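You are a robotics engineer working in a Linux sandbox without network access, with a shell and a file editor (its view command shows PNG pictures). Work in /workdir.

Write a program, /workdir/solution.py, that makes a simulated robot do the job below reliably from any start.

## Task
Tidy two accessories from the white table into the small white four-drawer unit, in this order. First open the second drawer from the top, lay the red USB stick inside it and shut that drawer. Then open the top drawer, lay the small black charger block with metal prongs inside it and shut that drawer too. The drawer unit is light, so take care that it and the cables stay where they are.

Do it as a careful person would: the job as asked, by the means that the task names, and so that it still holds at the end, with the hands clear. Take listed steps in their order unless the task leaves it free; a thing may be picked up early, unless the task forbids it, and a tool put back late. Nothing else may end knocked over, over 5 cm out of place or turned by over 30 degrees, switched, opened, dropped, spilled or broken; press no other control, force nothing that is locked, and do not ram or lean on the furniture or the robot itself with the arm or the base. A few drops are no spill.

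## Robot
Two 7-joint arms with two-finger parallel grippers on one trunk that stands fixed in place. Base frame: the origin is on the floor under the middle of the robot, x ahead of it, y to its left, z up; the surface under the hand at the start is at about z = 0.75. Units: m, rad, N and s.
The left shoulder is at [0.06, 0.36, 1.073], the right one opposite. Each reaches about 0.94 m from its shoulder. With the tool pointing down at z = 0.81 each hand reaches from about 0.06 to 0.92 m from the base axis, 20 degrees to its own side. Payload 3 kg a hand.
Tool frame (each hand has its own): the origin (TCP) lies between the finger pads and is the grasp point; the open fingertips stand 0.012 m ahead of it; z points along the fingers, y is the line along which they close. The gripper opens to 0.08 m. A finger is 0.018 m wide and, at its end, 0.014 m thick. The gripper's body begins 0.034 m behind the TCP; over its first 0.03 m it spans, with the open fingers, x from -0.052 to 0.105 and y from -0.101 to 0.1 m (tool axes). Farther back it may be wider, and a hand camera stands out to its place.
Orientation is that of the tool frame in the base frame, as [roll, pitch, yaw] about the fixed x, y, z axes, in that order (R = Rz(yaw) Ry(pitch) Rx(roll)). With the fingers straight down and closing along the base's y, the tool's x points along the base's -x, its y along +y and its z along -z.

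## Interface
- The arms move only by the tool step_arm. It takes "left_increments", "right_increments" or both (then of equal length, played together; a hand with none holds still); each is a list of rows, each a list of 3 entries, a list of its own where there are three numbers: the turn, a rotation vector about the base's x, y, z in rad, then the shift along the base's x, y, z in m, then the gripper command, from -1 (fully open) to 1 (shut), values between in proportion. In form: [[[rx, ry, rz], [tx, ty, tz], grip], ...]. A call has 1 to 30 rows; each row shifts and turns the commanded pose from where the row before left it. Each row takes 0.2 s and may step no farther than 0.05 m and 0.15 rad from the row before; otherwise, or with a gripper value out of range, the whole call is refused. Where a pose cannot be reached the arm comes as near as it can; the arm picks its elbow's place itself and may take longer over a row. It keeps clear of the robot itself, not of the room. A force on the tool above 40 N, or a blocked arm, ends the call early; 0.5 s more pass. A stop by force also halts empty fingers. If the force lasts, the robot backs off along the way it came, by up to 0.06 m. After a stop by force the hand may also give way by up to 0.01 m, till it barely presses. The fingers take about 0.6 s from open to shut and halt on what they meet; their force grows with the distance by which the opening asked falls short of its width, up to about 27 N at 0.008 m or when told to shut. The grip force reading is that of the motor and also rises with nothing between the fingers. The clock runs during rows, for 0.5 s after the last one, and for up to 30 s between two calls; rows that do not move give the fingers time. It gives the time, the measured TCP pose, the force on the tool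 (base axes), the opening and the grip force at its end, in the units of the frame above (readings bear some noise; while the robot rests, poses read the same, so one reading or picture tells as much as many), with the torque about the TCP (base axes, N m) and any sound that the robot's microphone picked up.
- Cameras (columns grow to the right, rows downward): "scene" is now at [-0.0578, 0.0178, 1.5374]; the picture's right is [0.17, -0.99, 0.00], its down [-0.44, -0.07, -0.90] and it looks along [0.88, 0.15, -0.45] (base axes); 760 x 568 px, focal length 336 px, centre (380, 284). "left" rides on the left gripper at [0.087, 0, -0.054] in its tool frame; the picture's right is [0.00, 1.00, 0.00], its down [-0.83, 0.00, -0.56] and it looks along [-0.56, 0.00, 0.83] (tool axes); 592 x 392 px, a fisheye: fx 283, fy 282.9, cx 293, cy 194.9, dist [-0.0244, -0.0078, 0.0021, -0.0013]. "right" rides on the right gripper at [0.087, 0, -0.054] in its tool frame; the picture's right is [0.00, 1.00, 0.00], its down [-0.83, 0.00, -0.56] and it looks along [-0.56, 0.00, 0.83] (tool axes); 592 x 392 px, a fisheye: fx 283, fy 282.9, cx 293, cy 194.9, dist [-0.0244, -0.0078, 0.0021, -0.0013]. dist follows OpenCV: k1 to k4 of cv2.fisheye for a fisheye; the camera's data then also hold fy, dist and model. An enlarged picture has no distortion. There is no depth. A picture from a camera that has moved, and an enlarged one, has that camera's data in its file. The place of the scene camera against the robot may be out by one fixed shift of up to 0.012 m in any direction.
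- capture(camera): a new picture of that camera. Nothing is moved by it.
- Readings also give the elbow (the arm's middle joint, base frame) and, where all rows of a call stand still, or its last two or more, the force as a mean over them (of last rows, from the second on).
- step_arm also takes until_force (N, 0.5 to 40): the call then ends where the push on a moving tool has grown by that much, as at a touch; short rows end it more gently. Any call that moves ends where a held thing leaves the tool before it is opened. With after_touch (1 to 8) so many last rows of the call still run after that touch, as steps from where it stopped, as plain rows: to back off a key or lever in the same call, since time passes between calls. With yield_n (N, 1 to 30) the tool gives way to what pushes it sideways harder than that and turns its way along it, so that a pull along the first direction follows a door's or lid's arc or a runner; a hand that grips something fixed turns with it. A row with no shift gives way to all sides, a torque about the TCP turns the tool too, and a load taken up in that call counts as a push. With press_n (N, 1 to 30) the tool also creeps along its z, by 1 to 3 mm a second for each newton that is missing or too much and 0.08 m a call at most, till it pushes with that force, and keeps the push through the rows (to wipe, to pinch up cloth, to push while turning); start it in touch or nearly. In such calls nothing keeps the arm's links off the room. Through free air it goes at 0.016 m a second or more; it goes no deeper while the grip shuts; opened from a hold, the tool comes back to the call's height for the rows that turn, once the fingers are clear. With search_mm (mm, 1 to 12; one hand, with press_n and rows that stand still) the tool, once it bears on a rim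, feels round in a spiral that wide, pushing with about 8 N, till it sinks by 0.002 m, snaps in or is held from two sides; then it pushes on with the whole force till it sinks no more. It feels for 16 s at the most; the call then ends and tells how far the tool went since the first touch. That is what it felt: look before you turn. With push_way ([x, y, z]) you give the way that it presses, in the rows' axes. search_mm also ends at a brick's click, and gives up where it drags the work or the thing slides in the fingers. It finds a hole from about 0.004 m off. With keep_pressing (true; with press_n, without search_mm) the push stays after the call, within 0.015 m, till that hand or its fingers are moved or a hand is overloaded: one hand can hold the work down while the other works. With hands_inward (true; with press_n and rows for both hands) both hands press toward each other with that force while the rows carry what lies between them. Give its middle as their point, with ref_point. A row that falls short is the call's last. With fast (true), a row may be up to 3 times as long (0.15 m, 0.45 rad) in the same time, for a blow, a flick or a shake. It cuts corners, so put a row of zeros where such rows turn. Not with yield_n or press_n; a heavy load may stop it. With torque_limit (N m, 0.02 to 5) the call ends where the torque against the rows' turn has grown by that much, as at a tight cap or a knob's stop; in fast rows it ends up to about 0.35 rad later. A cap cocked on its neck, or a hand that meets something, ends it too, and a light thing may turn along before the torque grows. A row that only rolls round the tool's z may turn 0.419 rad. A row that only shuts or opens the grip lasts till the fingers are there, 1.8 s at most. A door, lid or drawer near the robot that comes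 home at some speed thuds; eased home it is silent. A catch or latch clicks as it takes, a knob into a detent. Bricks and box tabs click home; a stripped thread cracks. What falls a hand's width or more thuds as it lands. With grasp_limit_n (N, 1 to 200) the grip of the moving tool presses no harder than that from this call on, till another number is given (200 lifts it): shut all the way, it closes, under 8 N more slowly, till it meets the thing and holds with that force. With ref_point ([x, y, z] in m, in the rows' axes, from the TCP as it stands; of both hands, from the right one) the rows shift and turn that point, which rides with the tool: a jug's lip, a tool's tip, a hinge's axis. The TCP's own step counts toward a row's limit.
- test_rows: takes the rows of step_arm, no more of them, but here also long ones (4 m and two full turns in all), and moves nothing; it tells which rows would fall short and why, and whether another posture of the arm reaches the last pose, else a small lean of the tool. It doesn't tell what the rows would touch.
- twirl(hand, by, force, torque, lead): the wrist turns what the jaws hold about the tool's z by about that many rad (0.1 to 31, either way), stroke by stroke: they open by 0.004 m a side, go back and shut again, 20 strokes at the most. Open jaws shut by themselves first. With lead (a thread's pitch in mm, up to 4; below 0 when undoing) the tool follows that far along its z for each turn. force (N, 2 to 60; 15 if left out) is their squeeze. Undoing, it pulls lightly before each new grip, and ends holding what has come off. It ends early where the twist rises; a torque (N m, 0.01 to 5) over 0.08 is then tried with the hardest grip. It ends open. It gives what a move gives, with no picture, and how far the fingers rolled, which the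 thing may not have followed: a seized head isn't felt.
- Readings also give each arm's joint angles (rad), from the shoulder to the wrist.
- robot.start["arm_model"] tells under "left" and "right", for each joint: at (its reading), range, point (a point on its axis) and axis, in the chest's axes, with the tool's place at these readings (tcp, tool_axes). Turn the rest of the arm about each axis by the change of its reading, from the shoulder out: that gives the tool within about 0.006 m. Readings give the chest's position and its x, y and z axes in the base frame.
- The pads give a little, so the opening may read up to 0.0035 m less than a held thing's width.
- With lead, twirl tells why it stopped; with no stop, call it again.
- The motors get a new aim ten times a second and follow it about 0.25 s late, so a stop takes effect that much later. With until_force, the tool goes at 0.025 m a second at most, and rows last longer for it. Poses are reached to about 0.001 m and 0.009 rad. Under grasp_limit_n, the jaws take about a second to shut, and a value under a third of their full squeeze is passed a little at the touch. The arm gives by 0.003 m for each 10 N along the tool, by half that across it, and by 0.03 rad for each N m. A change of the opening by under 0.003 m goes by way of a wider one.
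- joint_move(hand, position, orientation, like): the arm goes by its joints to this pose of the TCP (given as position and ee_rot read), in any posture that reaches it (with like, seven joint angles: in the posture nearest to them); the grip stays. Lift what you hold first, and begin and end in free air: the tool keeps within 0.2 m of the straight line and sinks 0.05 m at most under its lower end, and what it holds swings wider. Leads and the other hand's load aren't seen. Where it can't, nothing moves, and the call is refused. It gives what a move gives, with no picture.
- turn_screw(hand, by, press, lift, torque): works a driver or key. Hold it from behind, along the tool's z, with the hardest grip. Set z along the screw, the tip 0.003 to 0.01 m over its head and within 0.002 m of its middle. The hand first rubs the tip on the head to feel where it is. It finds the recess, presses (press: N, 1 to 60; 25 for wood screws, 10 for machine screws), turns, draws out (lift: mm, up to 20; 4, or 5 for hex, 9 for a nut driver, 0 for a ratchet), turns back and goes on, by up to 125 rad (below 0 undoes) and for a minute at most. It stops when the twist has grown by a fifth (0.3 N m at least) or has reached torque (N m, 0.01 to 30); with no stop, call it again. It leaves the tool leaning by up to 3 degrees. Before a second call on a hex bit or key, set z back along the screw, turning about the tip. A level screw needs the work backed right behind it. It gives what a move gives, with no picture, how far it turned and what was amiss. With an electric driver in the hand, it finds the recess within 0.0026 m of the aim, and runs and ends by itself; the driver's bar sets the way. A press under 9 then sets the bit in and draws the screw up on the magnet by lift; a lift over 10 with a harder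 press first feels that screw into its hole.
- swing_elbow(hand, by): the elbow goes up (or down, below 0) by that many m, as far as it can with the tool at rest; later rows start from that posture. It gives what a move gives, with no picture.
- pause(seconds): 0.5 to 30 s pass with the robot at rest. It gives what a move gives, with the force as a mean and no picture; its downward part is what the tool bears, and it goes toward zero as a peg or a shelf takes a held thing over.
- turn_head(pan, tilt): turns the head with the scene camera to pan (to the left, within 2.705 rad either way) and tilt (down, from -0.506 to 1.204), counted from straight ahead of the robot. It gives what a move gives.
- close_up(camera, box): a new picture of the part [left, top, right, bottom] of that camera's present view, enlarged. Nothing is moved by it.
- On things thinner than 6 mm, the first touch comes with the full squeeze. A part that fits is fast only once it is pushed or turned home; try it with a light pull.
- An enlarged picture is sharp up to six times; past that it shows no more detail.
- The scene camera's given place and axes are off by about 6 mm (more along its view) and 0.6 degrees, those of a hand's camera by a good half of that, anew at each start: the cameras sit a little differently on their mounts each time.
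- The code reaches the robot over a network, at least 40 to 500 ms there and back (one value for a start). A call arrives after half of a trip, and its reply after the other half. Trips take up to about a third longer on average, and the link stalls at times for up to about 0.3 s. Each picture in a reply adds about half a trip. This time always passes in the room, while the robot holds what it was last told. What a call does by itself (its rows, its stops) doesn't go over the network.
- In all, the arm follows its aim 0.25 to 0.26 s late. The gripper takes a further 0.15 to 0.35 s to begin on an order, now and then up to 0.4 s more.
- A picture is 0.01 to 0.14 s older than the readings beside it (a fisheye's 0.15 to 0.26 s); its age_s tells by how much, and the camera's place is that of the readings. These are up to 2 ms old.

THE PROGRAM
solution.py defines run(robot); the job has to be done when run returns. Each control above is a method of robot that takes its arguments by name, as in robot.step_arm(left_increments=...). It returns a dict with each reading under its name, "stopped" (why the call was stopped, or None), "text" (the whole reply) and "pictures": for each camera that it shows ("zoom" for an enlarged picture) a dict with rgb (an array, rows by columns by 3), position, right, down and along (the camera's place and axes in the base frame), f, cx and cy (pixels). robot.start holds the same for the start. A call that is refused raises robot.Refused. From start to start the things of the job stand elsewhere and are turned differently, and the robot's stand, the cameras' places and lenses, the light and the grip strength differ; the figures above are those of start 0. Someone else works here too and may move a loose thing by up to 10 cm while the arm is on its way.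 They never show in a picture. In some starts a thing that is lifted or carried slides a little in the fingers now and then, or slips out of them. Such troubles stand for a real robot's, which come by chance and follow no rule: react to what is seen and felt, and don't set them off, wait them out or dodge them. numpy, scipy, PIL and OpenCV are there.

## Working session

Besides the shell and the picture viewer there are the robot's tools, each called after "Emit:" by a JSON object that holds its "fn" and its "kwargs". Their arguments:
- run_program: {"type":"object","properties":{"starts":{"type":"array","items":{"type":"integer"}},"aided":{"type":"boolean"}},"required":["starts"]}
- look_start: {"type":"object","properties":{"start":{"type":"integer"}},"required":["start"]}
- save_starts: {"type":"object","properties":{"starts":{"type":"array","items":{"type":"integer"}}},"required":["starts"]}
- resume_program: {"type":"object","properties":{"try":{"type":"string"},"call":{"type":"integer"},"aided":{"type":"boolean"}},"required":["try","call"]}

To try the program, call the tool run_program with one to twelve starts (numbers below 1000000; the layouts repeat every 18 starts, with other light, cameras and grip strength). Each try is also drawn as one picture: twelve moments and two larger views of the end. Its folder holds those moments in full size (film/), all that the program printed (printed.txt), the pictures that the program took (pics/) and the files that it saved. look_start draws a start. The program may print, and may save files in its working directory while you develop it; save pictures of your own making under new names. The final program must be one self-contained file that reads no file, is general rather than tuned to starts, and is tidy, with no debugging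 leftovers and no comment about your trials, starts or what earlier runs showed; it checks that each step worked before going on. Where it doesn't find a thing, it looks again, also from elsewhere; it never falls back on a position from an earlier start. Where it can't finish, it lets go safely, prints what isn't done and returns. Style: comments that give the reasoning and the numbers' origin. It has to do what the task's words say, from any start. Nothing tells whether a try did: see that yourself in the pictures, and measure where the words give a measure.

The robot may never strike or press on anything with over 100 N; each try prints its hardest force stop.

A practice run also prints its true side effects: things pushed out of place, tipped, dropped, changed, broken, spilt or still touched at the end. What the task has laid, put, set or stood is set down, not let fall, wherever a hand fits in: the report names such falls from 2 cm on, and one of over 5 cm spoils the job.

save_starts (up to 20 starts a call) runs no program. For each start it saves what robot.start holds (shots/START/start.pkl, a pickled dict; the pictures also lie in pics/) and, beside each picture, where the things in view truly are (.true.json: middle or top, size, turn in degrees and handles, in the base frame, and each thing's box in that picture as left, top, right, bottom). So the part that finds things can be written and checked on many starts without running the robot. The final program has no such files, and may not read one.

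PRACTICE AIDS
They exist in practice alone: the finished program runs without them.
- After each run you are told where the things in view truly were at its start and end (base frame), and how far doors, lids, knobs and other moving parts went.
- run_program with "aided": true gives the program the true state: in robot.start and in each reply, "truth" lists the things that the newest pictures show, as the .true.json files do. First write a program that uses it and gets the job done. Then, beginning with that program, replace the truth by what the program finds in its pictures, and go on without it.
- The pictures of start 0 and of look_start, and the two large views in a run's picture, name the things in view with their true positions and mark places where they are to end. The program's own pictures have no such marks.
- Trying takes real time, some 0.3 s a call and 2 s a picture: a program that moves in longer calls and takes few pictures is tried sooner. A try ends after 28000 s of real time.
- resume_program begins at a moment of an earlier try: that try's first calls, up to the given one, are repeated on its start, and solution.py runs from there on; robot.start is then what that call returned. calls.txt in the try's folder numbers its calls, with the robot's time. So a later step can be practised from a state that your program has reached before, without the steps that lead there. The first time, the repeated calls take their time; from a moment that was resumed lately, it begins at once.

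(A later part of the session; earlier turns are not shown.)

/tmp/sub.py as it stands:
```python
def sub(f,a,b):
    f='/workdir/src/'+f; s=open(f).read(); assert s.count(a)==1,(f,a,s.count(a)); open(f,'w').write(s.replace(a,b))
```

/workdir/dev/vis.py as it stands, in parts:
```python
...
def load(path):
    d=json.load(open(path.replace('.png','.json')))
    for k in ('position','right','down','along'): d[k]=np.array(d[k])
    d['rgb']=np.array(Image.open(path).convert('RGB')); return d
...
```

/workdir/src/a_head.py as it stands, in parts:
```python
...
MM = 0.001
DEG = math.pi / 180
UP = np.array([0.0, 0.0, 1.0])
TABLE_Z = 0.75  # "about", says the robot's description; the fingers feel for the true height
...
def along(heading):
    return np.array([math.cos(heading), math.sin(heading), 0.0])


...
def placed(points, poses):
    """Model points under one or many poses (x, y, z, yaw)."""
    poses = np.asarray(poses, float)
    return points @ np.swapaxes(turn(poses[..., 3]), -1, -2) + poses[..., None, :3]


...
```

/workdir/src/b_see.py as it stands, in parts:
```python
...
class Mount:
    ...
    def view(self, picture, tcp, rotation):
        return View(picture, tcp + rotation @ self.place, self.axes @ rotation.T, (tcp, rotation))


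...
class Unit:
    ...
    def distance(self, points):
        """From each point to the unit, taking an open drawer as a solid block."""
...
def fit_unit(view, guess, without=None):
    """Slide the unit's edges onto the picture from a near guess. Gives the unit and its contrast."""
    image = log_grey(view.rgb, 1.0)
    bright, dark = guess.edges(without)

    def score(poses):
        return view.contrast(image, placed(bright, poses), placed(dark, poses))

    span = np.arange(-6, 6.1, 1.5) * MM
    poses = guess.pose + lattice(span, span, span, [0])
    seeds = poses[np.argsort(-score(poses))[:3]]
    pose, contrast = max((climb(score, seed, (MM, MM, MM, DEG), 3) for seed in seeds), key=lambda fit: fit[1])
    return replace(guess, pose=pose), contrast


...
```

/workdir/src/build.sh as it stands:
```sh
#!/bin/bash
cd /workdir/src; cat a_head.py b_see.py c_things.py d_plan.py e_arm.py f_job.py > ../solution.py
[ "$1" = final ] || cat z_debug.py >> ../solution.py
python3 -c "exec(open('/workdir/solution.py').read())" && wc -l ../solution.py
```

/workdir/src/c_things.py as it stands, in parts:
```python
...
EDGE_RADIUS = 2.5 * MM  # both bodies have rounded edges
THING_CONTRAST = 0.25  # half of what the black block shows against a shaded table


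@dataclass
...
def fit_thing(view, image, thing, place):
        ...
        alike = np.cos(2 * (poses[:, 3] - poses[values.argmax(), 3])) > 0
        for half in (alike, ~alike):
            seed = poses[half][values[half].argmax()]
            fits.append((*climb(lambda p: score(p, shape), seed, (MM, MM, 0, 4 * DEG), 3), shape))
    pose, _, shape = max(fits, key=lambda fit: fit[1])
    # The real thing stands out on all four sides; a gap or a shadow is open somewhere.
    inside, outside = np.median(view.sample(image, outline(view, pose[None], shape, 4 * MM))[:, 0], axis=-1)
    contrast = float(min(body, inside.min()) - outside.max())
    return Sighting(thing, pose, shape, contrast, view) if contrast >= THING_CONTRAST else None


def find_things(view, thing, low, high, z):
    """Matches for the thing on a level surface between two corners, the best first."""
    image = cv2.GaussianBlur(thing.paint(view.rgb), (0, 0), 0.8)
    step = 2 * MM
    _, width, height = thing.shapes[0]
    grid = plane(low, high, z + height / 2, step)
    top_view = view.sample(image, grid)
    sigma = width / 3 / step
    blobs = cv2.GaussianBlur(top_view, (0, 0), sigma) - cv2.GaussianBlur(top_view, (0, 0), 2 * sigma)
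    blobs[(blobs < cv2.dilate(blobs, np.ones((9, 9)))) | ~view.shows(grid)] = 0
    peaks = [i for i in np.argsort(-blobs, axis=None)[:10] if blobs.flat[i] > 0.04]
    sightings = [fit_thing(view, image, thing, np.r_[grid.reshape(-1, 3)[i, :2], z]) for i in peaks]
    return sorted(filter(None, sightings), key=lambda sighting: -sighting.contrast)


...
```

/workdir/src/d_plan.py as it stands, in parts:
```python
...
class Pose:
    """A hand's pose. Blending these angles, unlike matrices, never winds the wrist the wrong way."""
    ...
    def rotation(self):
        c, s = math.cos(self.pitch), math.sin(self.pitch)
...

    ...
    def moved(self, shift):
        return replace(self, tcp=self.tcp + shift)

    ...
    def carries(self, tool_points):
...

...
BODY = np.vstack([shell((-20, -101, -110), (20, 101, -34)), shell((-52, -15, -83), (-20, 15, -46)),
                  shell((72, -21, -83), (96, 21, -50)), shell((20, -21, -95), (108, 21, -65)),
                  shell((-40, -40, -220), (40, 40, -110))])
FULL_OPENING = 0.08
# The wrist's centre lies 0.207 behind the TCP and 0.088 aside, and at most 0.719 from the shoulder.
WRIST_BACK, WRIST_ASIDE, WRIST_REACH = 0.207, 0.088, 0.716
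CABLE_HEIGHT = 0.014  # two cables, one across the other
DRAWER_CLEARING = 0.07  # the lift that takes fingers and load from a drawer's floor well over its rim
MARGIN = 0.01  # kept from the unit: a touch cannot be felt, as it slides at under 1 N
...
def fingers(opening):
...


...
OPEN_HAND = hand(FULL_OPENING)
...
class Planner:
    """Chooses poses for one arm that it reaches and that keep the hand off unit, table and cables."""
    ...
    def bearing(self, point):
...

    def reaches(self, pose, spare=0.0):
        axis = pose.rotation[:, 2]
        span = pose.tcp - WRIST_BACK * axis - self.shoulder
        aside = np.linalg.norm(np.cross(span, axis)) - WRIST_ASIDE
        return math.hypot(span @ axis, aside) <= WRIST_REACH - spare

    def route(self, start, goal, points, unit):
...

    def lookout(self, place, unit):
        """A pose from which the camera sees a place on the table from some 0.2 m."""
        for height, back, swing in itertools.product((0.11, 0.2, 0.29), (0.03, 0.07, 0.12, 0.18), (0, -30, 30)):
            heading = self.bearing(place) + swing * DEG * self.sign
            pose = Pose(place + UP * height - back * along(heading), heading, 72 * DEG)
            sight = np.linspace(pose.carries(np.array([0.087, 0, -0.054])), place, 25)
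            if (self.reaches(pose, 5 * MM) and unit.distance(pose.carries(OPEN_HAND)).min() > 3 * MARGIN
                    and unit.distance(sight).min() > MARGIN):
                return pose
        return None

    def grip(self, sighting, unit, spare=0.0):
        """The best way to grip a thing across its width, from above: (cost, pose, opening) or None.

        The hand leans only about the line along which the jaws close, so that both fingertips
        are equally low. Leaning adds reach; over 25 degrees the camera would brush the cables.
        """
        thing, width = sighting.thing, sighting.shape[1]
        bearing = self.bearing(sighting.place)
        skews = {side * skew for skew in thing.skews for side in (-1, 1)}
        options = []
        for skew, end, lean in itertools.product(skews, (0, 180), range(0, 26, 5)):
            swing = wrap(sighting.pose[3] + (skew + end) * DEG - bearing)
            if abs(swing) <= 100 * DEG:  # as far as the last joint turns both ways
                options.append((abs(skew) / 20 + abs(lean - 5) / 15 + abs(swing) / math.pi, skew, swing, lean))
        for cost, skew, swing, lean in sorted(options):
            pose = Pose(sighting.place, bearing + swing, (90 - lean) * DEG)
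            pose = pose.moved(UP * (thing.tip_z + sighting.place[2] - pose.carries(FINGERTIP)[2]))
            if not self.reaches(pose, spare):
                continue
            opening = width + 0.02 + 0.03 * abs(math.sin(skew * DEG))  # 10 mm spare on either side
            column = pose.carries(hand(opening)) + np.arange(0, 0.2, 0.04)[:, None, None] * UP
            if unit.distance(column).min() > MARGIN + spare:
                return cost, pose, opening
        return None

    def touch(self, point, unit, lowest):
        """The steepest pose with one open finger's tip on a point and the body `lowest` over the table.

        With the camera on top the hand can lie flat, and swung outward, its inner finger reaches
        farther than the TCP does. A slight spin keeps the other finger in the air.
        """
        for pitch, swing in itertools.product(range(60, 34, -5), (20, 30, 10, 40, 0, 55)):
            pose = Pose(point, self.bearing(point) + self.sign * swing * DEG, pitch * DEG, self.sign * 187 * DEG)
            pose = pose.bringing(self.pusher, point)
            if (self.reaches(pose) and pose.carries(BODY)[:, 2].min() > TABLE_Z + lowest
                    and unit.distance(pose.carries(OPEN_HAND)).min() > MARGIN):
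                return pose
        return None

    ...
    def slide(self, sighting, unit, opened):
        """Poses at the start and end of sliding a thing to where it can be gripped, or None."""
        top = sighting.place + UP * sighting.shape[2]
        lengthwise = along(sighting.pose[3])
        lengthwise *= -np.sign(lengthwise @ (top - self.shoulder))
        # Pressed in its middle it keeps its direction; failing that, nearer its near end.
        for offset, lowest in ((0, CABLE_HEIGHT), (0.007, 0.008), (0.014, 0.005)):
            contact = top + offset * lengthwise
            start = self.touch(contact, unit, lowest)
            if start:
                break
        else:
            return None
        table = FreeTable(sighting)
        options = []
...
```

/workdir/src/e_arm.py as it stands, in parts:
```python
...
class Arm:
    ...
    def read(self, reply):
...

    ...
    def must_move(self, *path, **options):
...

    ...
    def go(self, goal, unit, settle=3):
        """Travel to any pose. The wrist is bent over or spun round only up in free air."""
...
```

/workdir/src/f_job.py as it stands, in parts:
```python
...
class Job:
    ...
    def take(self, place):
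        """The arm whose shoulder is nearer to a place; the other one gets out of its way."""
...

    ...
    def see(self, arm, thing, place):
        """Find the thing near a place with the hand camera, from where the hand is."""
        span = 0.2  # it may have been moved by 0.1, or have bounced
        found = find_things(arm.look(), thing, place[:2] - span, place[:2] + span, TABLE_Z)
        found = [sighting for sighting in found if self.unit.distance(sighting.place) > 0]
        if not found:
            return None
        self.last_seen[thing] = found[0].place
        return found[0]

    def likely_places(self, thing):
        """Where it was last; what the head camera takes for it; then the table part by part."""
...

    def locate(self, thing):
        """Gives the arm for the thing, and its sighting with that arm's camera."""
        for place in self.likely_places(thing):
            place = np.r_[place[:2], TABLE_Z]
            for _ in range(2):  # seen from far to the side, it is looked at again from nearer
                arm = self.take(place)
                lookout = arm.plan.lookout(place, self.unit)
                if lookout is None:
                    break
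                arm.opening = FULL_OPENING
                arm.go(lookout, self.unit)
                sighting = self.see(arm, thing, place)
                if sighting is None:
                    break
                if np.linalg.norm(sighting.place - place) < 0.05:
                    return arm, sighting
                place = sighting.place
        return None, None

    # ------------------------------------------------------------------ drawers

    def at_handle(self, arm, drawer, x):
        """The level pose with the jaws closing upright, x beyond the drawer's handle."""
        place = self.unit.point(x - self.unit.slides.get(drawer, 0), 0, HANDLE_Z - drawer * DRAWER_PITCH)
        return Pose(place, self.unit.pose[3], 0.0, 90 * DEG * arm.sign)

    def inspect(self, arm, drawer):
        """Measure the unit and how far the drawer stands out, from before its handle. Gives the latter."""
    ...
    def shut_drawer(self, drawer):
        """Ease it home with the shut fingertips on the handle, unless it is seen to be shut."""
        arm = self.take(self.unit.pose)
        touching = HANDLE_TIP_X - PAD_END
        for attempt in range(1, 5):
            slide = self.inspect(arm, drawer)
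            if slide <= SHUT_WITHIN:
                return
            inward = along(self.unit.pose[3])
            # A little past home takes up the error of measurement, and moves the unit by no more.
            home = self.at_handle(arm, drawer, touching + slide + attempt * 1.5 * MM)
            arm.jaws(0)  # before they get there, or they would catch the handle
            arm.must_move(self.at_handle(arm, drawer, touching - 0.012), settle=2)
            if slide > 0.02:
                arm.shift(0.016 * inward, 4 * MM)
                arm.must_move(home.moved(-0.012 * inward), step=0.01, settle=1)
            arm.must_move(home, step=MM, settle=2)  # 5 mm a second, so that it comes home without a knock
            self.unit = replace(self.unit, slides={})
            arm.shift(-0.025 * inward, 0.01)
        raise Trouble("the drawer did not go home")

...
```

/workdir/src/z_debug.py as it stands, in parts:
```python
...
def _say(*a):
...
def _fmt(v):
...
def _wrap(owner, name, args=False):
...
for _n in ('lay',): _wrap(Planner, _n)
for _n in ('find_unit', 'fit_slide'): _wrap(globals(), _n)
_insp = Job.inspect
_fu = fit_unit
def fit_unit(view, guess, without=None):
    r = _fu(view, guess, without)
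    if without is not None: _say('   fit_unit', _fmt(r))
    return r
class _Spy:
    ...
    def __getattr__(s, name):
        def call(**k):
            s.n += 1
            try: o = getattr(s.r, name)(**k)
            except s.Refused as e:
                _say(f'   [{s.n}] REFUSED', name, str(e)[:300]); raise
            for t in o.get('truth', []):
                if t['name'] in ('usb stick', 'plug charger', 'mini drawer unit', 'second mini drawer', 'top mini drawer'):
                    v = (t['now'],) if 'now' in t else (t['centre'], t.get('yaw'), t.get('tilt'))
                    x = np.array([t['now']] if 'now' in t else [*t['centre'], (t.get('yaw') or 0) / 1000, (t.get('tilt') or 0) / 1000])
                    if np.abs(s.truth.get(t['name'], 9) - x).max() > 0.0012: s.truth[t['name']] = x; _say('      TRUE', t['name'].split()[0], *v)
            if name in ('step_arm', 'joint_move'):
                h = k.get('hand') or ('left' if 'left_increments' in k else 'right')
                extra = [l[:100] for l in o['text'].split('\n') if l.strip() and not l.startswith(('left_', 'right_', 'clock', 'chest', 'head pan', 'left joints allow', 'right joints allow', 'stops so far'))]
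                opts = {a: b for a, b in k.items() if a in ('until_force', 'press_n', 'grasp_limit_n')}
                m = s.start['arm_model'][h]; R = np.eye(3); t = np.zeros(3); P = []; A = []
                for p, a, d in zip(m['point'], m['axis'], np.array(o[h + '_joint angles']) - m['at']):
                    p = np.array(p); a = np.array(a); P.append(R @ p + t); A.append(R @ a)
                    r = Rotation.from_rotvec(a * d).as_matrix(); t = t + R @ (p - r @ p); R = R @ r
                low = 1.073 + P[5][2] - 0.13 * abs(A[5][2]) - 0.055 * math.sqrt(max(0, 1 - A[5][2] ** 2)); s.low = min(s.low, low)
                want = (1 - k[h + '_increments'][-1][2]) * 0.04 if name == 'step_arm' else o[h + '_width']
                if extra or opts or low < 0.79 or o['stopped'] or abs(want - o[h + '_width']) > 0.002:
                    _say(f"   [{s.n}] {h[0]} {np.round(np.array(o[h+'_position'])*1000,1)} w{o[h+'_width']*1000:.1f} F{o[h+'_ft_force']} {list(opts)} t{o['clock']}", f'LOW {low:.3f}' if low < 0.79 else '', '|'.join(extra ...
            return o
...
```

```bash
cd /workdir; for s in 0 11 6; do echo == $s; grep -E "^>|fit_|find_unit|see =|lay = P" runs/012_start$s/debug.txt | cut -c1-150 | grep -v locate; done | cut -c1-110 | head -90; sed -n 18,23p runs/012_start11/calls.txt | cut -c1-300; ls runs/012_start11/film
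```

```text
== 0
   find_unit = (U[893.7 -55.1 760.9] 0.4 {},1.122)
   find_unit = (U[879.2 -56.7 750.1] -0.8 {},0.814)
   see = S[ 906.6 -212.1] 136deg w18 c0.68
> slide (right,S[ 906.6 -212.1] 136deg w18 c0.68,P[ 905 -259  777][ -10   60 -187],P[ 905 -309  777][ -10   60
   see = S[ 905.8 -211.9] 136deg w18 c0.57
   see = S[ 906.5 -263.2] 139deg w18 c0.77
> open_drawer (1)
   fit_unit (U[879.2 -55.6 751. ] -0.3 {},1.312)
   fit_slide = (-0.001,1.561)
   fit_unit (U[877.2 -56.3 751.8] 0.6 {1: 140.0},0.839)
   fit_slide = (0.133,0.915)
   see = S[ 905.3 -261.9] 138deg w18 c0.67
> pick (right,S[ 905.3 -261.9] 138deg w18 c0.67,P[ 905 -262  762][-21  65   0],0.048)
   see = S[ 906.6 -262.7] 140deg w18 c0.65
> lay (right,S[ 905.3 -261.9] 138deg w18 c0.67,1)
   lay = P[814 -72 888][ 2 70  0]
> lies_in (right,stick,1)
> shut_drawer (1)
   fit_unit (U[877.1 -56.7 751.5] 0.6 {1: 133.0},0.814)
   fit_slide = (0.138,0.964)
   fit_unit (U[877.9 -55.2 751.1] -0.4 {},1.283)
   fit_slide = (-0.002,1.477)
   see = S[800.9  79.6] 94deg w36 c0.56
> open_drawer (0)
   fit_unit (U[878.2 -54.7 750.8] -0.6 {},1.197)
   fit_slide = (0.000,2.001)
   fit_unit (U[877.2 -55.2 751.3] -0.1 {0: 140.0},0.518)
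   fit_slide = (0.139,2.167)
   see = S[801.1  80.5] 92deg w36 c0.36
> pick (left,S[801.1  80.5] 92deg w36 c0.36,P[801  81 768][-88  85   0],0.056)
   see = S[800.5  78.3] 91deg w36 c0.50
> lay (left,S[801.1  80.5] 92deg w36 c0.36,0)
   lay = P[818 -55 948][-9 68  0]
> lies_in (left,charger,0)
> shut_drawer (0)
   fit_unit (U[877.  -55.2 751.3] -0.5 {0: 139.0},0.471)
   fit_slide = (0.138,2.035)
   fit_unit (U[879.1 -55.1 750.8] -0.8 {},1.234)
   fit_slide = (-0.001,1.923)
> shut_drawer (1)
   fit_unit (U[878.9 -55.6 750.7] -0.5 {},1.312)
   fit_slide = (-0.001,1.572)
== 11
   find_unit = (U[867.3 -15.5 758.3] -0.6 {},1.011)
   find_unit = (U[878.8  -5.8 749.9] -0.2 {},0.787)
   see = S[ 955.5 -210.7] 38deg w18 c0.57
> slide (right,S[ 955.5 -210.7] 38deg w18 c0.57,P[ 939 -254  778][ -21   40 -187],P[ 860 -327  777][ -21   55 
   see = S[ 951.9 -213.2] 39deg w18 c0.55
   see = S[ 870.6 -280. ] 40deg w18 c0.62
> open_drawer (1)
   fit_unit (U[879.3  -5.6 750.5] -0.4 {},1.282)
   fit_slide = (0.000,1.493)
   fit_unit (U[877.6  -5.6 750.5] -0.3 {1: 140.0},0.839)
   fit_slide = (0.140,1.035)
   see = S[ 870.6 -279.6] 40deg w18 c0.59
> pick (right,S[ 870.6 -279.6] 40deg w18 c0.59,P[ 871 -280  763][40 80  0],0.038)
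   see = S[ 867.7 -281.3] 40deg w18 c0.58
> lay (right,S[ 870.6 -279.6] 40deg w18 c0.59,1)
   lay = P[813 -15 882][25 80  0]
> lies_in (right,stick,1)
> shut_drawer (1)
   fit_unit (U[877.9  -5.6 750.1] -0.1 {1: 139.5},0.828)
   fit_slide = (0.140,1.040)
   fit_unit (U[880.1  -5.3 750.5] -0.5 {},1.293)
   fit_slide = (-0.001,1.339)
   see = S[799.9 129.6] 84deg w36 c0.76
> open_drawer (0)
   fit_unit (U[879.8  -5.5 750.3] -0.6 {},1.198)
   fit_slide = (0.000,1.976)
   fit_unit (U[879.1  -5.6 749.5] 0.2 {0: 140.0},0.532)
   fit_slide = (0.141,1.729)
   see = S[801.3 131.5] 90deg w36 c0.35
> pick (left,S[801.3 131.5] 90deg w36 c0.35,P[801 132 768][-90  85   0],0.056)
   see = S[800.3 130.1] 92deg w36 c0.53
> lay (left,S[801.3 131.5] 90deg w36 c0.35,0)
   lay = P[819 -11 943][-26  75   0]
> lies_in (left,charger,0)
> shut_drawer (0)
   fit_unit (U[879.1  -6.1 750.3] 0.4 {0: 140.5},0.473)
   fit_slide = (0.140,1.955)
   fit_unit (U[878.8  -5.3 750.5] -0.6 {},1.174)
   fit_slide = (0.000,1.958)
> shut_drawer (1)
   fit_unit (U[878.9  -5.3 750.3] -0.5 {},1.279)
   fit_slide = (-0.001,1.473)
== 6
   find_unit = (U[885.7 -16.3 762.3] 0.8 {},0.964)
   find_unit = (U[878.9  -6.4 749.3] -0.3 {},0.770)
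   see = S[ 965.9 -299.2] 134deg w18 c0.59
18 47.7 s step_arm
19 47.8 s capture
20 51.0 s step_arm
21 53.0 s step_arm
22 54.0 s step_arm
23 59.0 s step_arm
00_0s.png
01_19s.png
02_35s.png
03_59s.png
04_76s.png
05_102s.png
06_122s.png
07_162s.png
08_194s.png
09_235s.png
10_276s.png
11_340s.png
```

```bash
cd /workdir; ls runs/012_start11/pics | tr '\n' ' '; cat dev/mont.py
```

```text
000_left.json 000_left.png 000_right.json 000_right.png 000_scene.json 000_scene.png 005_scene.json 005_scene.png 006_zoom.json 006_zoom.png 009_right.json 009_right.png 014_scene.json 014_scene.png 015_zoom.json 015_zoom.png 018_right.json 018_right.png 026_right.json 026_right.png 041_right.json 041_right.png 048_right.json 048_right.png 059_right.json 059_right.png 065_right.json 065_right.png 068_right.json 068_right.png 087_right.json 087_right.png 093_right.json 093_right.png 103_right.json 103_right.png 109_scene.json 109_scene.png 110_zoom.json 110_zoom.png 112_left.json 112_left.png 119_right.json 119_right.png 130_right.json 130_right.png 136_left.json 136_left.png 138_left.json 138_left.png 156_left.json 156_left.png 163_right.json 163_right.png 172_right.json 172_right.png 174_right.json 174_right.png import sys
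from PIL import Image, ImageDraw
def mont(files,out,cols=2,scale=1):
    ims=[Image.open(f).convert('RGB') for f in files]
    ims=[i.resize((int(i.width*scale),int(i.height*scale)),Image.LANCZOS) for i in ims]
    w=max(i.width for i in ims); h=max(i.height for i in ims)
    rows=(len(ims)+cols-1)//cols
    M=Image.new('RGB',(w*cols,h*rows))
    for j,(i,f) in enumerate(zip(ims,files)):
        ImageDraw.Draw(i).text((3,3),'/'.join(f.split('/')[-3:]).replace('/pics',''),fill=(0,255,255))
        M.paste(i,((j%cols)*w,(j//cols)*h))
    M.save(out)
if __name__=='__main__':
    mont(sys.argv[3:],'/tmp/a.png',int(sys.argv[1]),float(sys.argv[2]))
```

```bash
cd /workdir; P=runs/012_start11/pics; python3 dev/mont.py 3 0.8 $P/026_right.png $P/093_right.png $P/130_right.png $P/136_left.png $P/156_left.png $P/163_right.png
```

```text
(no output)
```

View /tmp/a.png

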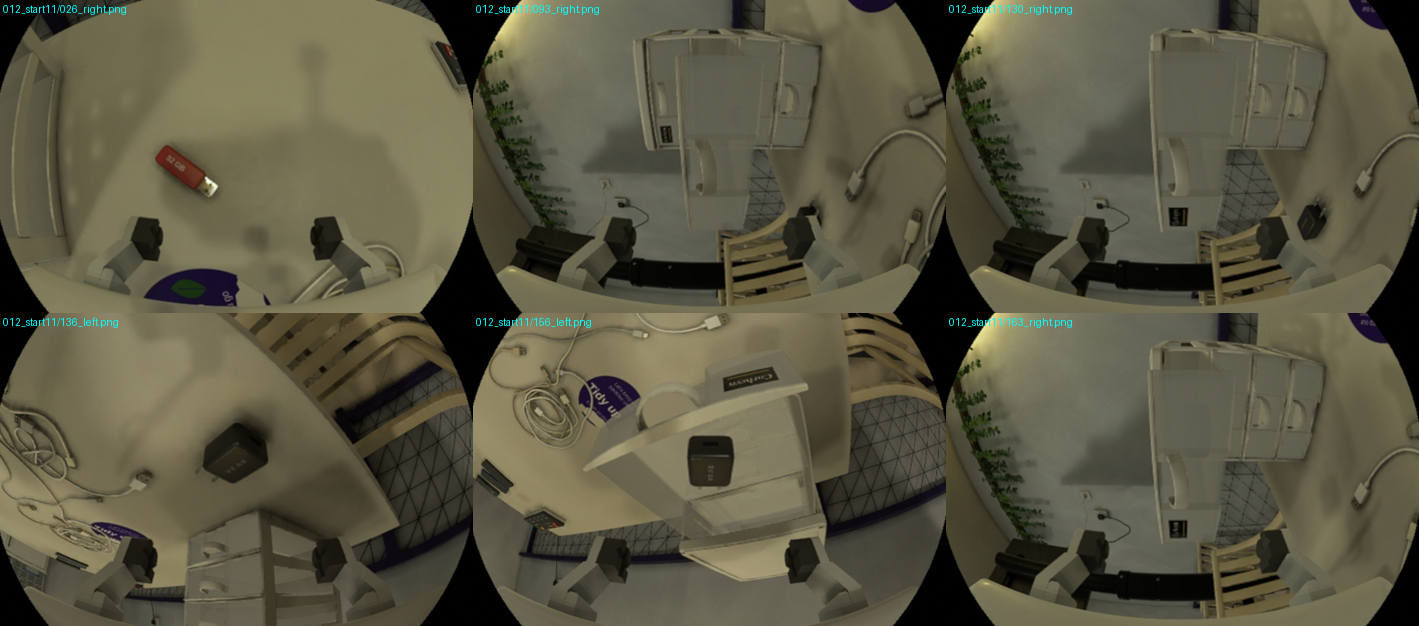

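```bash
cd /workdir; cat src/a_head.py src/b_see.py src/c_things.py src/d_plan.py > solution.py; cat >> solution.py <<'EOF'
def run(robot):
    np.set_printoptions(precision=3, suppress=True)
    s = robot.start
    print(s['right_joint angles'], s['right_elbow'], s['right_position'], s['right_ee_rot'])
    for p in (Pose(np.array([0.66, 0.05, 0.86]), -80*DEG, 45*DEG), Pose(np.array([0.60, 0.0, 0.84]), -65*DEG, 42*DEG)):
        r = robot.joint_move(hand='left', position=p.tcp.tolist(), orientation=Rotation.from_matrix(p.rotation).as_euler('xyz').tolist())
        robot.pause(seconds=0.5)
        robot.capture(camera='left')
    robot.close_up(camera='left', box=[150, 100, 450, 300])
EOF
```

```text
(no output)
```

Emit:
{"fn": "resume_program", "kwargs": {"try": "012_start11", "call": 21}}

```text
start 11: the program ran to its end; ended at 60 s after 7 calls; force stops 0; side effects: usb stick is still touched; picture: runs/013_start11/film.png
truly, at the start (base frame, m): second mini drawer middle [0.982, -0.006, 0.874], slid to 0.0 (shut 0.0, open 0.15); usb stick middle [0.947, -0.217, 0.754], turned -141.0 degrees; top mini drawer middle [0.982, -0.006, 0.927], slid to 0.0 (shut 0.0, open 0.15); plug charger middle [0.8, 0.12, 0.762], turned -90.0 degrees; drawer top [0.978, -0.006, 0.917], turned -90.0 degrees; beige cable usb-a plug middle [0.603, -0.262, 0.754], turned 132.0 degrees; beige cable usb-c plug middle [0.677, -0.247, 0.753], turned -104.0 degrees; thin white cable usb-c plug middle [0.577, 0.058, 0.753], turned 4.0 degrees; beige cable middle [0.694, -0.334, 0.753]; thick white cable usb-c plug middle [0.697, -0.22, 0.753], turned -42.0 degrees; thick white cable usb-a plug middle [0.719, -0.331, 0.754], turned -88.0 degrees; grey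 cable middle [0.589, -0.121, 0.753]; ivory cable middle [0.652, -0.152, 0.752]; ivory cable usb-a plug middle [0.739, -0.252, 0.754], turned -106.0 degrees; grey cable usb-a plug middle [0.616, 0.021, 0.754], turned -88.0 degrees; thick white cable middle [0.754, -0.316, 0.754]
truly, at the end (base frame, m): second mini drawer middle [0.982, -0.006, 0.874], slid to 0.0 (shut 0.0, open 0.15); usb stick middle [0.947, -0.218, 0.754], turned -141.0 degrees; drawer top [0.978, -0.006, 0.865], turned -90.0 degrees; top mini drawer middle [0.982, -0.006, 0.927], slid to 0.0 (shut 0.0, open 0.15); plug charger middle [0.8, 0.12, 0.762], turned -90.0 degrees; thin white cable middle [0.61, 0.007, 0.752]; grey cable usb-a plug middle [0.616, 0.021, 0.754], turned -88.0 degrees; thin white cable usb-c plug middle [0.577, 0.058, 0.753], turned 4.0 degrees; ivory cable usb-c plug middle [0.681, -0.001, 0.753], turned 27.0 degrees; grey cable middle [0.589, -0.121, 0.753]; grey cable usb-c plug middle [0.727, -0.071, 0.753], turned 131.0 degrees; ivory cable middle [0.652, -0.152, 0.752]; thin white cable usb-a plug middle [0.761, 0.025, 0.754], turned 177.0 degrees; thick white cable middle [0.754, -0.316, 0.754]; ivory cable usb-a plug middle [0.739, -0.252, 0.754], turned -106.0 degrees; thick white cable usb-a plug middle [0.719, -0.331, 0.754], turned -88.0 degrees
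truly, parts that move: second mini drawer slides from 0 (shut) to 150 (open) mm: 0 at the start, 0 to 0 on the way, 0 at the end; top mini drawer slides from 0 (shut) to 150 (open) mm: 0 at the start, 0 to 0 on the way, 0 at the end; third mini drawer slides from 0 (shut) to 150 (open) mm: 0 at the start, 0 to 0 on the way, 0 at the end; bottom mini drawer slides from 0 (shut) to 150 (open) mm: 0 at the start, 0 to 0 on the way, 0 at the end
[0.422, 1.517, -0.668, 0.791, -0.037, 0.25, -2.272] [0.3713, -0.2736, 1.0231] [0.9377, -0.2569, 0.7786] [3.0, -0.864, -0.176]
```

```bash
cd /workdir; python3 dev/mont.py 2 1 $(ls runs/013_start11/pics/*_left.png runs/013_start11/pics/*zoom.png | tail -3); ls runs/013_start11/pics | tail -8
```

```text
033_left.json
033_left.png
037_left.json
037_left.png
038_zoom.json
038_zoom.png
```

View /tmp/a.png

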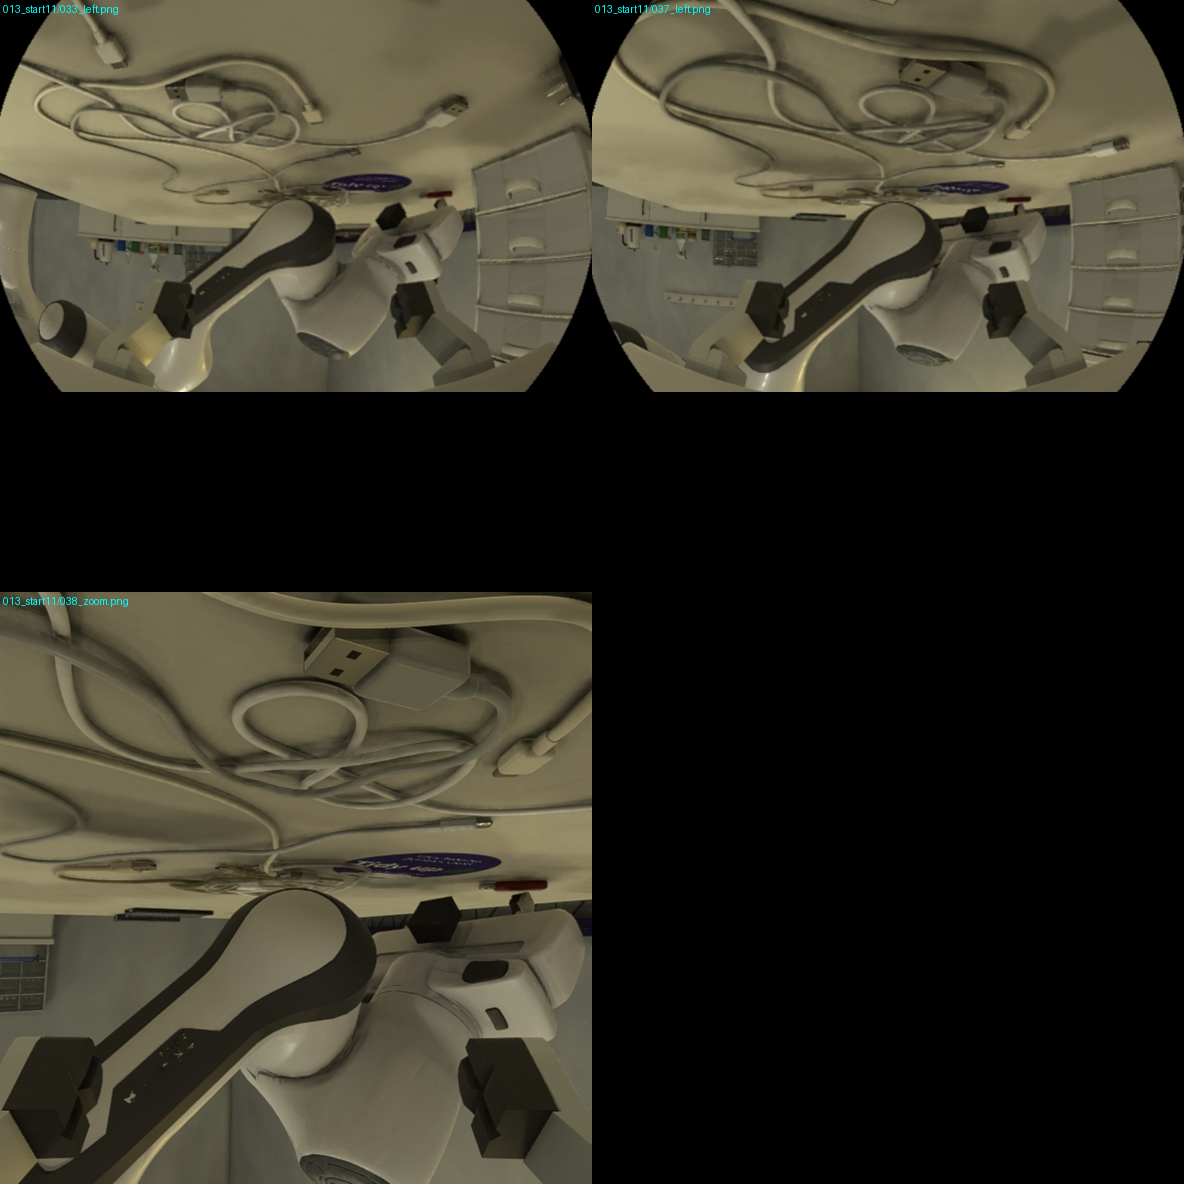

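```bash
cd /workdir; cat > /tmp/m.py <<'EOF'
import json,pickle
exec(''.join(open(f'/workdir/src/{n}.py').read() for n in('a_head','b_see','c_things','d_plan')))
np.set_printoptions(precision=3,suppress=True,linewidth=200)
st=pickle.load(open('/workdir/shots/11/start.pkl','rb')); m=st['arm_model']['right']
q=[0.422, 1.517, -0.668, 0.791, -0.037, 0.25, -2.272]
R=np.eye(3);t=np.zeros(3);P=[];A=[]
for p,a,d in zip(m['point'],m['axis'],np.array(q)-m['at']):
    p=np.array(p);a=np.array(a);P.append(R@p+t+[0,0,1.073]);A.append(R@a)
    r=Rotation.from_rotvec(a*d).as_matrix();t=t+R@(p-r@p);R=R@r
for p,a in zip(P,A): print(p,a)
print(m['range'])
j=json.load(open('/workdir/runs/013_start11/pics/038_zoom.json')); print(j)
c=np.array(j['position']); ax=np.array([j[k] for k in('right','down','along')]); f=j['f']
def ray(u,v): d=np.array([(u-j['cx'])/f,(v-j['cy'])/f,1])@ax; return d/np.linalg.norm(d)
d=ray(300,888-592)
for s in (0.2,0.22,0.24,0.26,0.28,0.3): x=c+s*d; print(s,x,'along axis',(x-P[5])@A[5],'radial',np.linalg.norm(np.cross(x-P[5],A[5])))
d=ray(520,889-592); print('stick', c+d*(np.hypot(.955-c[0],-.211-c[1])/np.hypot(*d[:2])))
EOF
python3 /tmp/m.py
```

```text
[ 0.06  -0.36   1.073] [0. 0. 1.]
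[ 0.06  -0.36   1.073] [-0.41   0.912  0.   ]
[ 0.348 -0.231  1.09 ] [0.911 0.409 0.054]
[ 0.372 -0.276  1.025] [-0.291  0.73  -0.619]
[ 0.734 -0.259  0.875] [ 0.848 -0.102 -0.519]
[ 0.734 -0.259  0.875] [-0.307  0.704 -0.64 ]
[ 0.866 -0.231  0.843] [ 0.715 -0.273 -0.643]
[[-2.86234, 2.86234], [-1.72788, 1.72788], [-2.86234, 2.86234], [0.10472, 3.03687], [-2.86234, 2.86234], [-0.57596, 3.12414], [-3.64774, 2.07694]]
{'position': [0.5587, 0.0879, 0.8103], 'right': [0.9063, 0.4227, -0.0012], 'down': [0.0587, -0.1231, 0.9906], 'along': [0.4187, -0.8978, -0.1364], 'f': 470.0, 'cx': 278.4, 'cy': 284.5, 'age_s': 0.223}
0.2 [ 0.651 -0.088  0.788] along axis 0.20149276375434103 radial 0.05560108856240459
0.22 [ 0.66  -0.106  0.786] along axis 0.18769416061869199 radial 0.04114328908660966
0.24 [ 0.669 -0.123  0.783] along axis 0.173895557483043 radial 0.02670692103957355
0.26 [ 0.679 -0.141  0.781] along axis 0.16009695434739396 radial 0.012367264571174083
0.28 [ 0.688 -0.159  0.779] along axis 0.14629835121174495 radial 0.0034407908309765857
0.3 [ 0.697 -0.176  0.777] along axis 0.13249974807609596 radial 0.017027303283883816
stick [ 0.952 -0.215  0.761]
```

```bash
cd /workdir; sed -n 5,40p runs/012_start9/debug.txt | cut -c1-170; grep -h -B3 -A3 "lay = P" runs/012_start9/debug.txt | cut -c1-150 | head -30
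```

```text
   find_unit = (U[868.2 -11.6 751.7] -0.0 {},1.088)
      TRUE mini [1.001, -0.007, 0.864] -90.0 0
   find_unit = (U[880.   -6.8 750.3] -0.1 {},0.939)
> locate (stick)
   see = S[ 917.9 -159.4] 49deg w18 c0.59
   locate = (right,S[ 917.9 -159.4] 49deg w18 c0.59)
> slide (right,S[ 917.9 -159.4] 49deg w18 c0.59,P[ 919 -206  777][  -7   60 -187],P[ 902 -305  777][  -7   60 -187])
   see = S[ 913.8 -163.1] 50deg w18 c0.65
      TRUE usb [0.953, -0.226, 0.754] -129.0 0
   [21] r [ 915.  -211.   771.6] w79.9 F[0.6, -0.2, -0.3] ['until_force'] t57.1  
> locate (stick)
   see = S[ 958.3 -221.4] 47deg w18 c0.51
   see = S[ 960.8 -219.5] 50deg w18 c0.65
   locate = (right,S[ 960.8 -219.5] 50deg w18 c0.65)
> slide (right,S[ 960.8 -219.5] 50deg w18 c0.65,P[ 944 -263  778][ -21   40 -187],P[ 880 -323  777][ -21   55 -187])
   see = S[ 956.3 -221.4] 51deg w18 c0.51
   [35] r [ 939.3 -264.6  783.7] w79.9 F[-0.3, 0.0, -0.2] [] t99.9 LOW 0.752 
   [36] r [ 940.  -264.6  778.2] w79.9 F[0.9, -0.7, 0.3] ['until_force'] t102.0 LOW 0.746 stopped in row 8 (right hand): the force on the tool changed by as much as was a
   [37] r [ 939.5 -263.5  778.2] w79.8 F[-0.7, -1.3, 4.2] ['press_n'] t103.0 LOW 0.747 
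      TRUE usb [0.885, -0.285, 0.754] -128.0 0
   [38] r [ 876.8 -324.5  777.5] w79.9 F[1.0, 0.4, 4.2] ['press_n'] t107.1  
> locate (stick)
   see = S[ 888.7 -280.6] 50deg w18 c0.70
   locate = (right,S[ 888.7 -280.6] 50deg w18 c0.70)
> open_drawer (1)
   fit_unit (U[879.4  -5.3 751. ] 0.0 {},1.399)
   fit_slide = (-0.001,1.599)
   [53] r [867.1  -5.2 892.1] w9.8 F[0.0, -0.6, -0.4] ['grasp_limit_n'] t144.8  
      TRUE second 0.1382
      TRUE mini [0.999, -0.007, 0.865] -90.0 0
   [54] r [726.5  -5.2 892.3] w9.6 F[-0.1, -0.1, 0.4] [] t148.8  
   [55] r [726.5  -5.2 892.3] w28.4 F[0.1, -0.4, 0.0] ['grasp_limit_n'] t150.9  
   fit_unit (U[877.3  -5.7 751.1] 0.8 {1: 140.0},0.900)
   fit_slide = (0.141,1.192)
> locate (stick)
   see = S[ 889.2 -280.7] 50deg w18 c0.67
   [70] r [ 888.4 -279.   796.1] w17.2 F[-1.5, 0.1, -0.8] [] t180.8  
   pick = True
> lay (right,S[ 889.2 -280.7] 50deg w18 c0.67,1)
   lay = P[812 -17 887][15 72  0]
      TRUE usb [0.884, -0.285, 0.904] -130.0 1
   [71] r [ 888.8 -279.3  915.3] w17.2 F[0.6, -0.4, -0.9] [] t183.2  
      TRUE usb [0.804, -0.018, 0.946] -164.0 2
--
   [128] l [799.4 130.8 798.9] w36.0 F[-0.2, -0.6, -1.1] [] t312.9  
   pick = True
> lay (left,S[800.8 132.4] 93deg w36 c0.41,0)
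   lay = P[817 -10 946][-26  75   0]
      TRUE plug [0.78, 0.127, 0.986] -89.0 0
   [129] l [779.8 138.2 993. ] w36.0 F[0.5, 0.7, -1.4] [] t316.1  
      TRUE plug [0.81, -0.007, 1.011] -29.0 10
```

```bash
cd /workdir/src; python3 - <<'EOF'
exec(open('/tmp/sub.py').read())
P='d_plan.py'
sub(P, '''WRIST_BACK, WRIST_ASIDE, WRIST_REACH = 0.207, 0.088, 0.716
''', '''WRIST_BACK, WRIST_ASIDE, WRIST_REACH = 0.207, 0.088, 0.716
WRIST_HALF_WIDTH, WRIST_RADIUS = 0.085, 0.045  # its housing, taken as a capsule round the joint's axis
''')
sub(P, '''    def reaches(self, pose, spare=0.0):
        axis = pose.rotation[:, 2]
        span = pose.tcp - WRIST_BACK * axis - self.shoulder
        aside = np.linalg.norm(np.cross(span, axis)) - WRIST_ASIDE
        return math.hypot(span @ axis, aside) <= WRIST_REACH - spare
''', '''    def wrist(self, pose):
        """The wrist's centre and its joint's axis. A stretched arm bends in one plane with the fingers."""
        axis = pose.rotation[:, 2]
        back = pose.tcp - WRIST_BACK * axis
        hinge = np.cross(back - self.shoulder, axis)
        hinge /= np.linalg.norm(hinge)
        return back - WRIST_ASIDE * np.cross(axis, hinge), hinge

    def reaches(self, pose, spare=0.0):
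        return np.linalg.norm(self.wrist(pose)[0] - self.shoulder) <= WRIST_REACH - spare

    def underside(self, pose):
        """Height over the table of the lowest part of wrist and hand, the fingers left out."""
        centre, hinge = self.wrist(pose)
        housing = centre[2] - WRIST_HALF_WIDTH * abs(hinge[2]) - WRIST_RADIUS
        return min(housing, pose.carries(BODY)[:, 2].min()) - TABLE_Z
''')
sub(P, '''            if (self.reaches(pose) and pose.carries(BODY)[:, 2].min() > TABLE_Z + lowest
''', '''            if (self.reaches(pose) and self.underside(pose) > lowest
''')
sub(P, "on a point and the body `lowest` over the table.", "on a point and the rest `lowest` over the table.")
s=open(P).read(); i=s.index('    def lookout(self'); j=s.index('    def grip(self')
s=s[:i]+'''    def lookouts(self, place, unit):
        """Poses from which the camera sees a place on the table: the nearest from each of three sides."""
        poses = {}
        for height, back, swing in itertools.product((0.11, 0.2, 0.29), (0.03, 0.07, 0.12, 0.18), (0, -30, 30)):
            heading = self.bearing(place) + swing * DEG * self.sign
            pose = Pose(place + UP * height - back * along(heading), heading, 72 * DEG)
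            sight = np.linspace(pose.carries(CAMERA), place, 25)
            if (swing not in poses and self.reaches(pose, 5 * MM) and unit.distance(sight).min() > MARGIN
                    and unit.distance(pose.carries(OPEN_HAND)).min() > 3 * MARGIN):
                poses[swing] = pose
        return list(poses.values())

'''+s[j:]
open(P,'w').write(s)
sub(P, "FULL_OPENING = 0.08\n", "CAMERA = np.array([0.087, 0, -0.054])\nFULL_OPENING = 0.08\n")

B='b_see.py'
sub(B, '''    bright, dark = guess.edges(without)

    def score(poses):''', '''    edges = guess.edges(without)
    if guess.slides:  # an open drawer hides much of the front
        sights = np.linspace(placed(edges[0], guess.pose), view.place, 20)[4:]
        edges = edges[:, guess.distance(sights).min(0) > 0]
    bright, dark = edges

    def score(poses):''')

C='c_things.py'
sub(C, '''THING_CONTRAST = 0.25  # half of what the black block shows against a shaded table
''', '''THING_CONTRAST = 0.25  # half of what the black block shows against a shaded table
FAINT_CONTRAST = 0.1  # enough where it is already known to lie, say in the shadow of hand and drawer
''')
sub(C, "if contrast >= THING_CONTRAST else None", "if contrast >= FAINT_CONTRAST else None")
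sub(C, '''def find_things(view, thing, low, high, z):
    """Matches for the thing on a level surface between two corners, the best first."""''',
'''def find_things(view, thing, low, high, z, known_place=None):
    """Matches for the thing on a level surface between two corners, the best first."""
    def credible(sighting):
        known = known_place is not None and np.linalg.norm((sighting.place - known_place)[:2]) < 0.015
        return known or sighting.contrast >= THING_CONTRAST
''')
sub(C, "    return sorted(filter(None, sightings), key=", "    return sorted(filter(credible, filter(None, sightings)), key=")

F='f_job.py'
sub(F, "place[:2] - span, place[:2] + span, TABLE_Z)", "place[:2] - span, place[:2] + span, TABLE_Z, self.last_seen.get(thing))")
s=open(F).read(); i=s.index('    def locate(self'); j=s.index('    # ------------------------------------------------------------------ drawers')
s=s[:i]+'''    def look_round(self, thing, place):
        """Look at a place from one side after another. Gives the arm and the sighting, if there is one."""
        place = np.r_[place[:2], TABLE_Z]
        arm = self.take(place)
        arm.opening = FULL_OPENING
        for lookout in arm.plan.lookouts(place, self.unit):
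            arm.go(lookout, self.unit)
            sighting = self.see(arm, thing, place)
            if sighting:
                return arm, sighting
        return arm, None

    def locate(self, thing):
        """Gives the arm for the thing, and its sighting with that arm's camera (None if there is none)."""
        for place in self.likely_places(thing):
            arm, sighting = self.look_round(thing, place)
            if sighting and np.linalg.norm(sighting.place - place) > 0.05:  # far to the side, so measured less well
                arm, sighting = self.look_round(thing, sighting.place)
            if sighting:
                break
        return arm, sighting

'''+s[j:]
open(F,'w').write(s)
sub(F, '''                arm.must_move(home.moved(-0.012 * inward), step=0.01, settle=1)
            arm.must_move(home, step=MM, settle=2)  # 5 mm a second, so that it comes home without a knock
''', '''                arm.must_move(home.moved(-0.012 * inward), step=0.01, settle=1)
            arm.must_move(home.moved(-8 * MM * inward), step=2 * MM, settle=1)
            arm.must_move(home, step=0.4 * MM, settle=2)  # 2 mm a second, so that it comes home without a knock
''')
sub('z_debug.py', "for _n in ('find_unit', 'fit_slide'): _wrap(globals(), _n)", '''for _n in ('find_unit', 'fit_slide'): _wrap(globals(), _n)
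_ft = find_things
def find_things(view, thing, low, high, z, *a):
    r = _ft(view, thing, low, high, z, *a)
    if z > 0.8 or view.tool is None or len(r) > 1: _say('   find_things', _fmt(r))
    return r''')
sub('z_debug.py', "low = 1.073 + P[5][2] - 0.13 * abs(A[5][2]) - 0.055 * math.sqrt(max(0, 1 - A[5][2] ** 2))", "low = 1.073 + P[5][2] - 0.085 * abs(A[5][2]) - 0.045")
sub('z_debug.py', "opts or low < 0.79 or", "opts or low < 0.77 or")
sub('z_debug.py', "if low < 0.79 else", "if low < 0.77 else")
EOF
./build.sh; cd ..; python3 dev/t_plan.py | cut -c1-200
cat > /tmp/r.py <<'EOF'
exec(''.join(open(f'/workdir/src/{n}.py').read() for n in('a_head','b_see','c_things','d_plan')))
pl=Planner(-1); u=Unit(np.array([.88,0.1,.75,0]))
for lowest in (0.014,0.008,0.005):
  for r in np.arange(0.9,1.0,0.002):
    p=pl.touch(np.array([0.06+r,-0.3,0.759]),u,lowest)
    if p is None: break
    last=(r,np.round(p.angles/DEG),pl.underside(p))
  print(lowest,last)
EOF
python3 /tmp/r.py
```

```text
1288 ../solution.py
1 charger [0.799 0.131] 90 grip [-90.  85.] lay [-0.06  -0.     0.194] [-26.  75.] fall 9 1.2s
2 charger [0.751 0.18 ] 90 grip [-90.  85.] lay [-0.06  -0.005  0.187] [-24.  85.] fall 2 0.9s
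3 charger [0.8  0.13] 92 grip [-88.  85.] lay [-0.06  -0.     0.194] [-26.  75.] fall 9 1.4s
5 charger [0.75 0.18] 91 grip [-89.  85.] lay [-0.06  -0.005  0.187] [-24.  85.] fall 2 1.2s
9 charger [0.8  0.13] 92 grip [-88.  85.] lay [-0.06  -0.     0.194] [-26.  75.] fall 9 1.7s
12 charger [0.8  0.23] 90 grip [-90.  85.] lay [-0.06  -0.005  0.187] [-20.  85.] fall 2 0.9s
13 charger [0.8  0.08] 94 grip [-85.  85.] lay [-0.065  0.005  0.197] [-19.  70.] fall 12 1.7s
14 charger [0.751 0.281] 92 grip [-88.  85.] lay [-0.06  -0.005  0.187] [-17.  85.] fall 2 1.0s
1 stick [ 0.881 -0.141] 153 slide [ 0.892 -0.187  0.777] [   5.   60. -187.] by [ 0.   -0.14] grip [-27.  75.] lay [-0.065 -0.01   0.132] [25. 80.] fall 5 4.5s
2 stick [ 0.951 -0.263] 76 slide [ 0.944 -0.309  0.778] [ -14.   50. -187.] by [-0.108  0.019] grip [76. 85.] lay [-0.07  -0.01   0.129] [30. 85.] fall 2 6.9s
3 stick [ 0.894 -0.359] 56 grip [55. 65.] lay [-0.065 -0.01   0.135] [15. 75.] fall 8 0.7s
5 stick [ 0.902 -0.357] 7 grip [ 7. 75.] lay [-0.07  -0.01   0.132] [30. 80.] fall 5 0.6s
9 stick [ 0.916 -0.163] 46 slide [ 0.917 -0.211  0.777] [  -7.   60. -187.] by [-0.041 -0.113] grip [47. 80.] lay [-0.07  -0.01   0.131] [25. 82.] fall 4 4.8s
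12 stick [ 0.896 -0.243] 55 grip [45. 65.] lay [-0.07  -0.01   0.139] [11. 65.] fall 13 1.4s
13 stick [ 0.911 -0.475] 30 grip [11. 65.] lay [-0.065 -0.01   0.135] [12. 75.] fall 8 0.7s
14 stick [ 0.955 -0.22 ] 121 slide [ 0.94  -0.264  0.778] [ -21.   45. -187.] by [-0.108 -0.019] grip [-59.  85.] lay [-0.075 -0.015  0.136] [26. 75.] fall 8 7.1s
0.014 (np.float64(0.908), array([ -26.,   40., -187.]), np.float64(0.016668091408617358))
0.008 (np.float64(0.912), array([ -36.,   35., -187.]), np.float64(0.010600820533083755))
0.005 (np.float64(0.912), array([ -26.,   35., -187.]), np.float64(0.006805075948268846))
```

```bash
cd /workdir/src; python3 - <<'EOF'
exec(open('/tmp/sub.py').read())
sub('d_plan.py', "((0, CABLE_HEIGHT), (0.007, 0.008), (0.014, 0.005))", "((0, CABLE_HEIGHT), (0.007, CABLE_HEIGHT), (0.007, 0.008), (0.014, 0.005), (0.019, 0.005))")
EOF
./build.sh
```

```text
1288 ../solution.py
```

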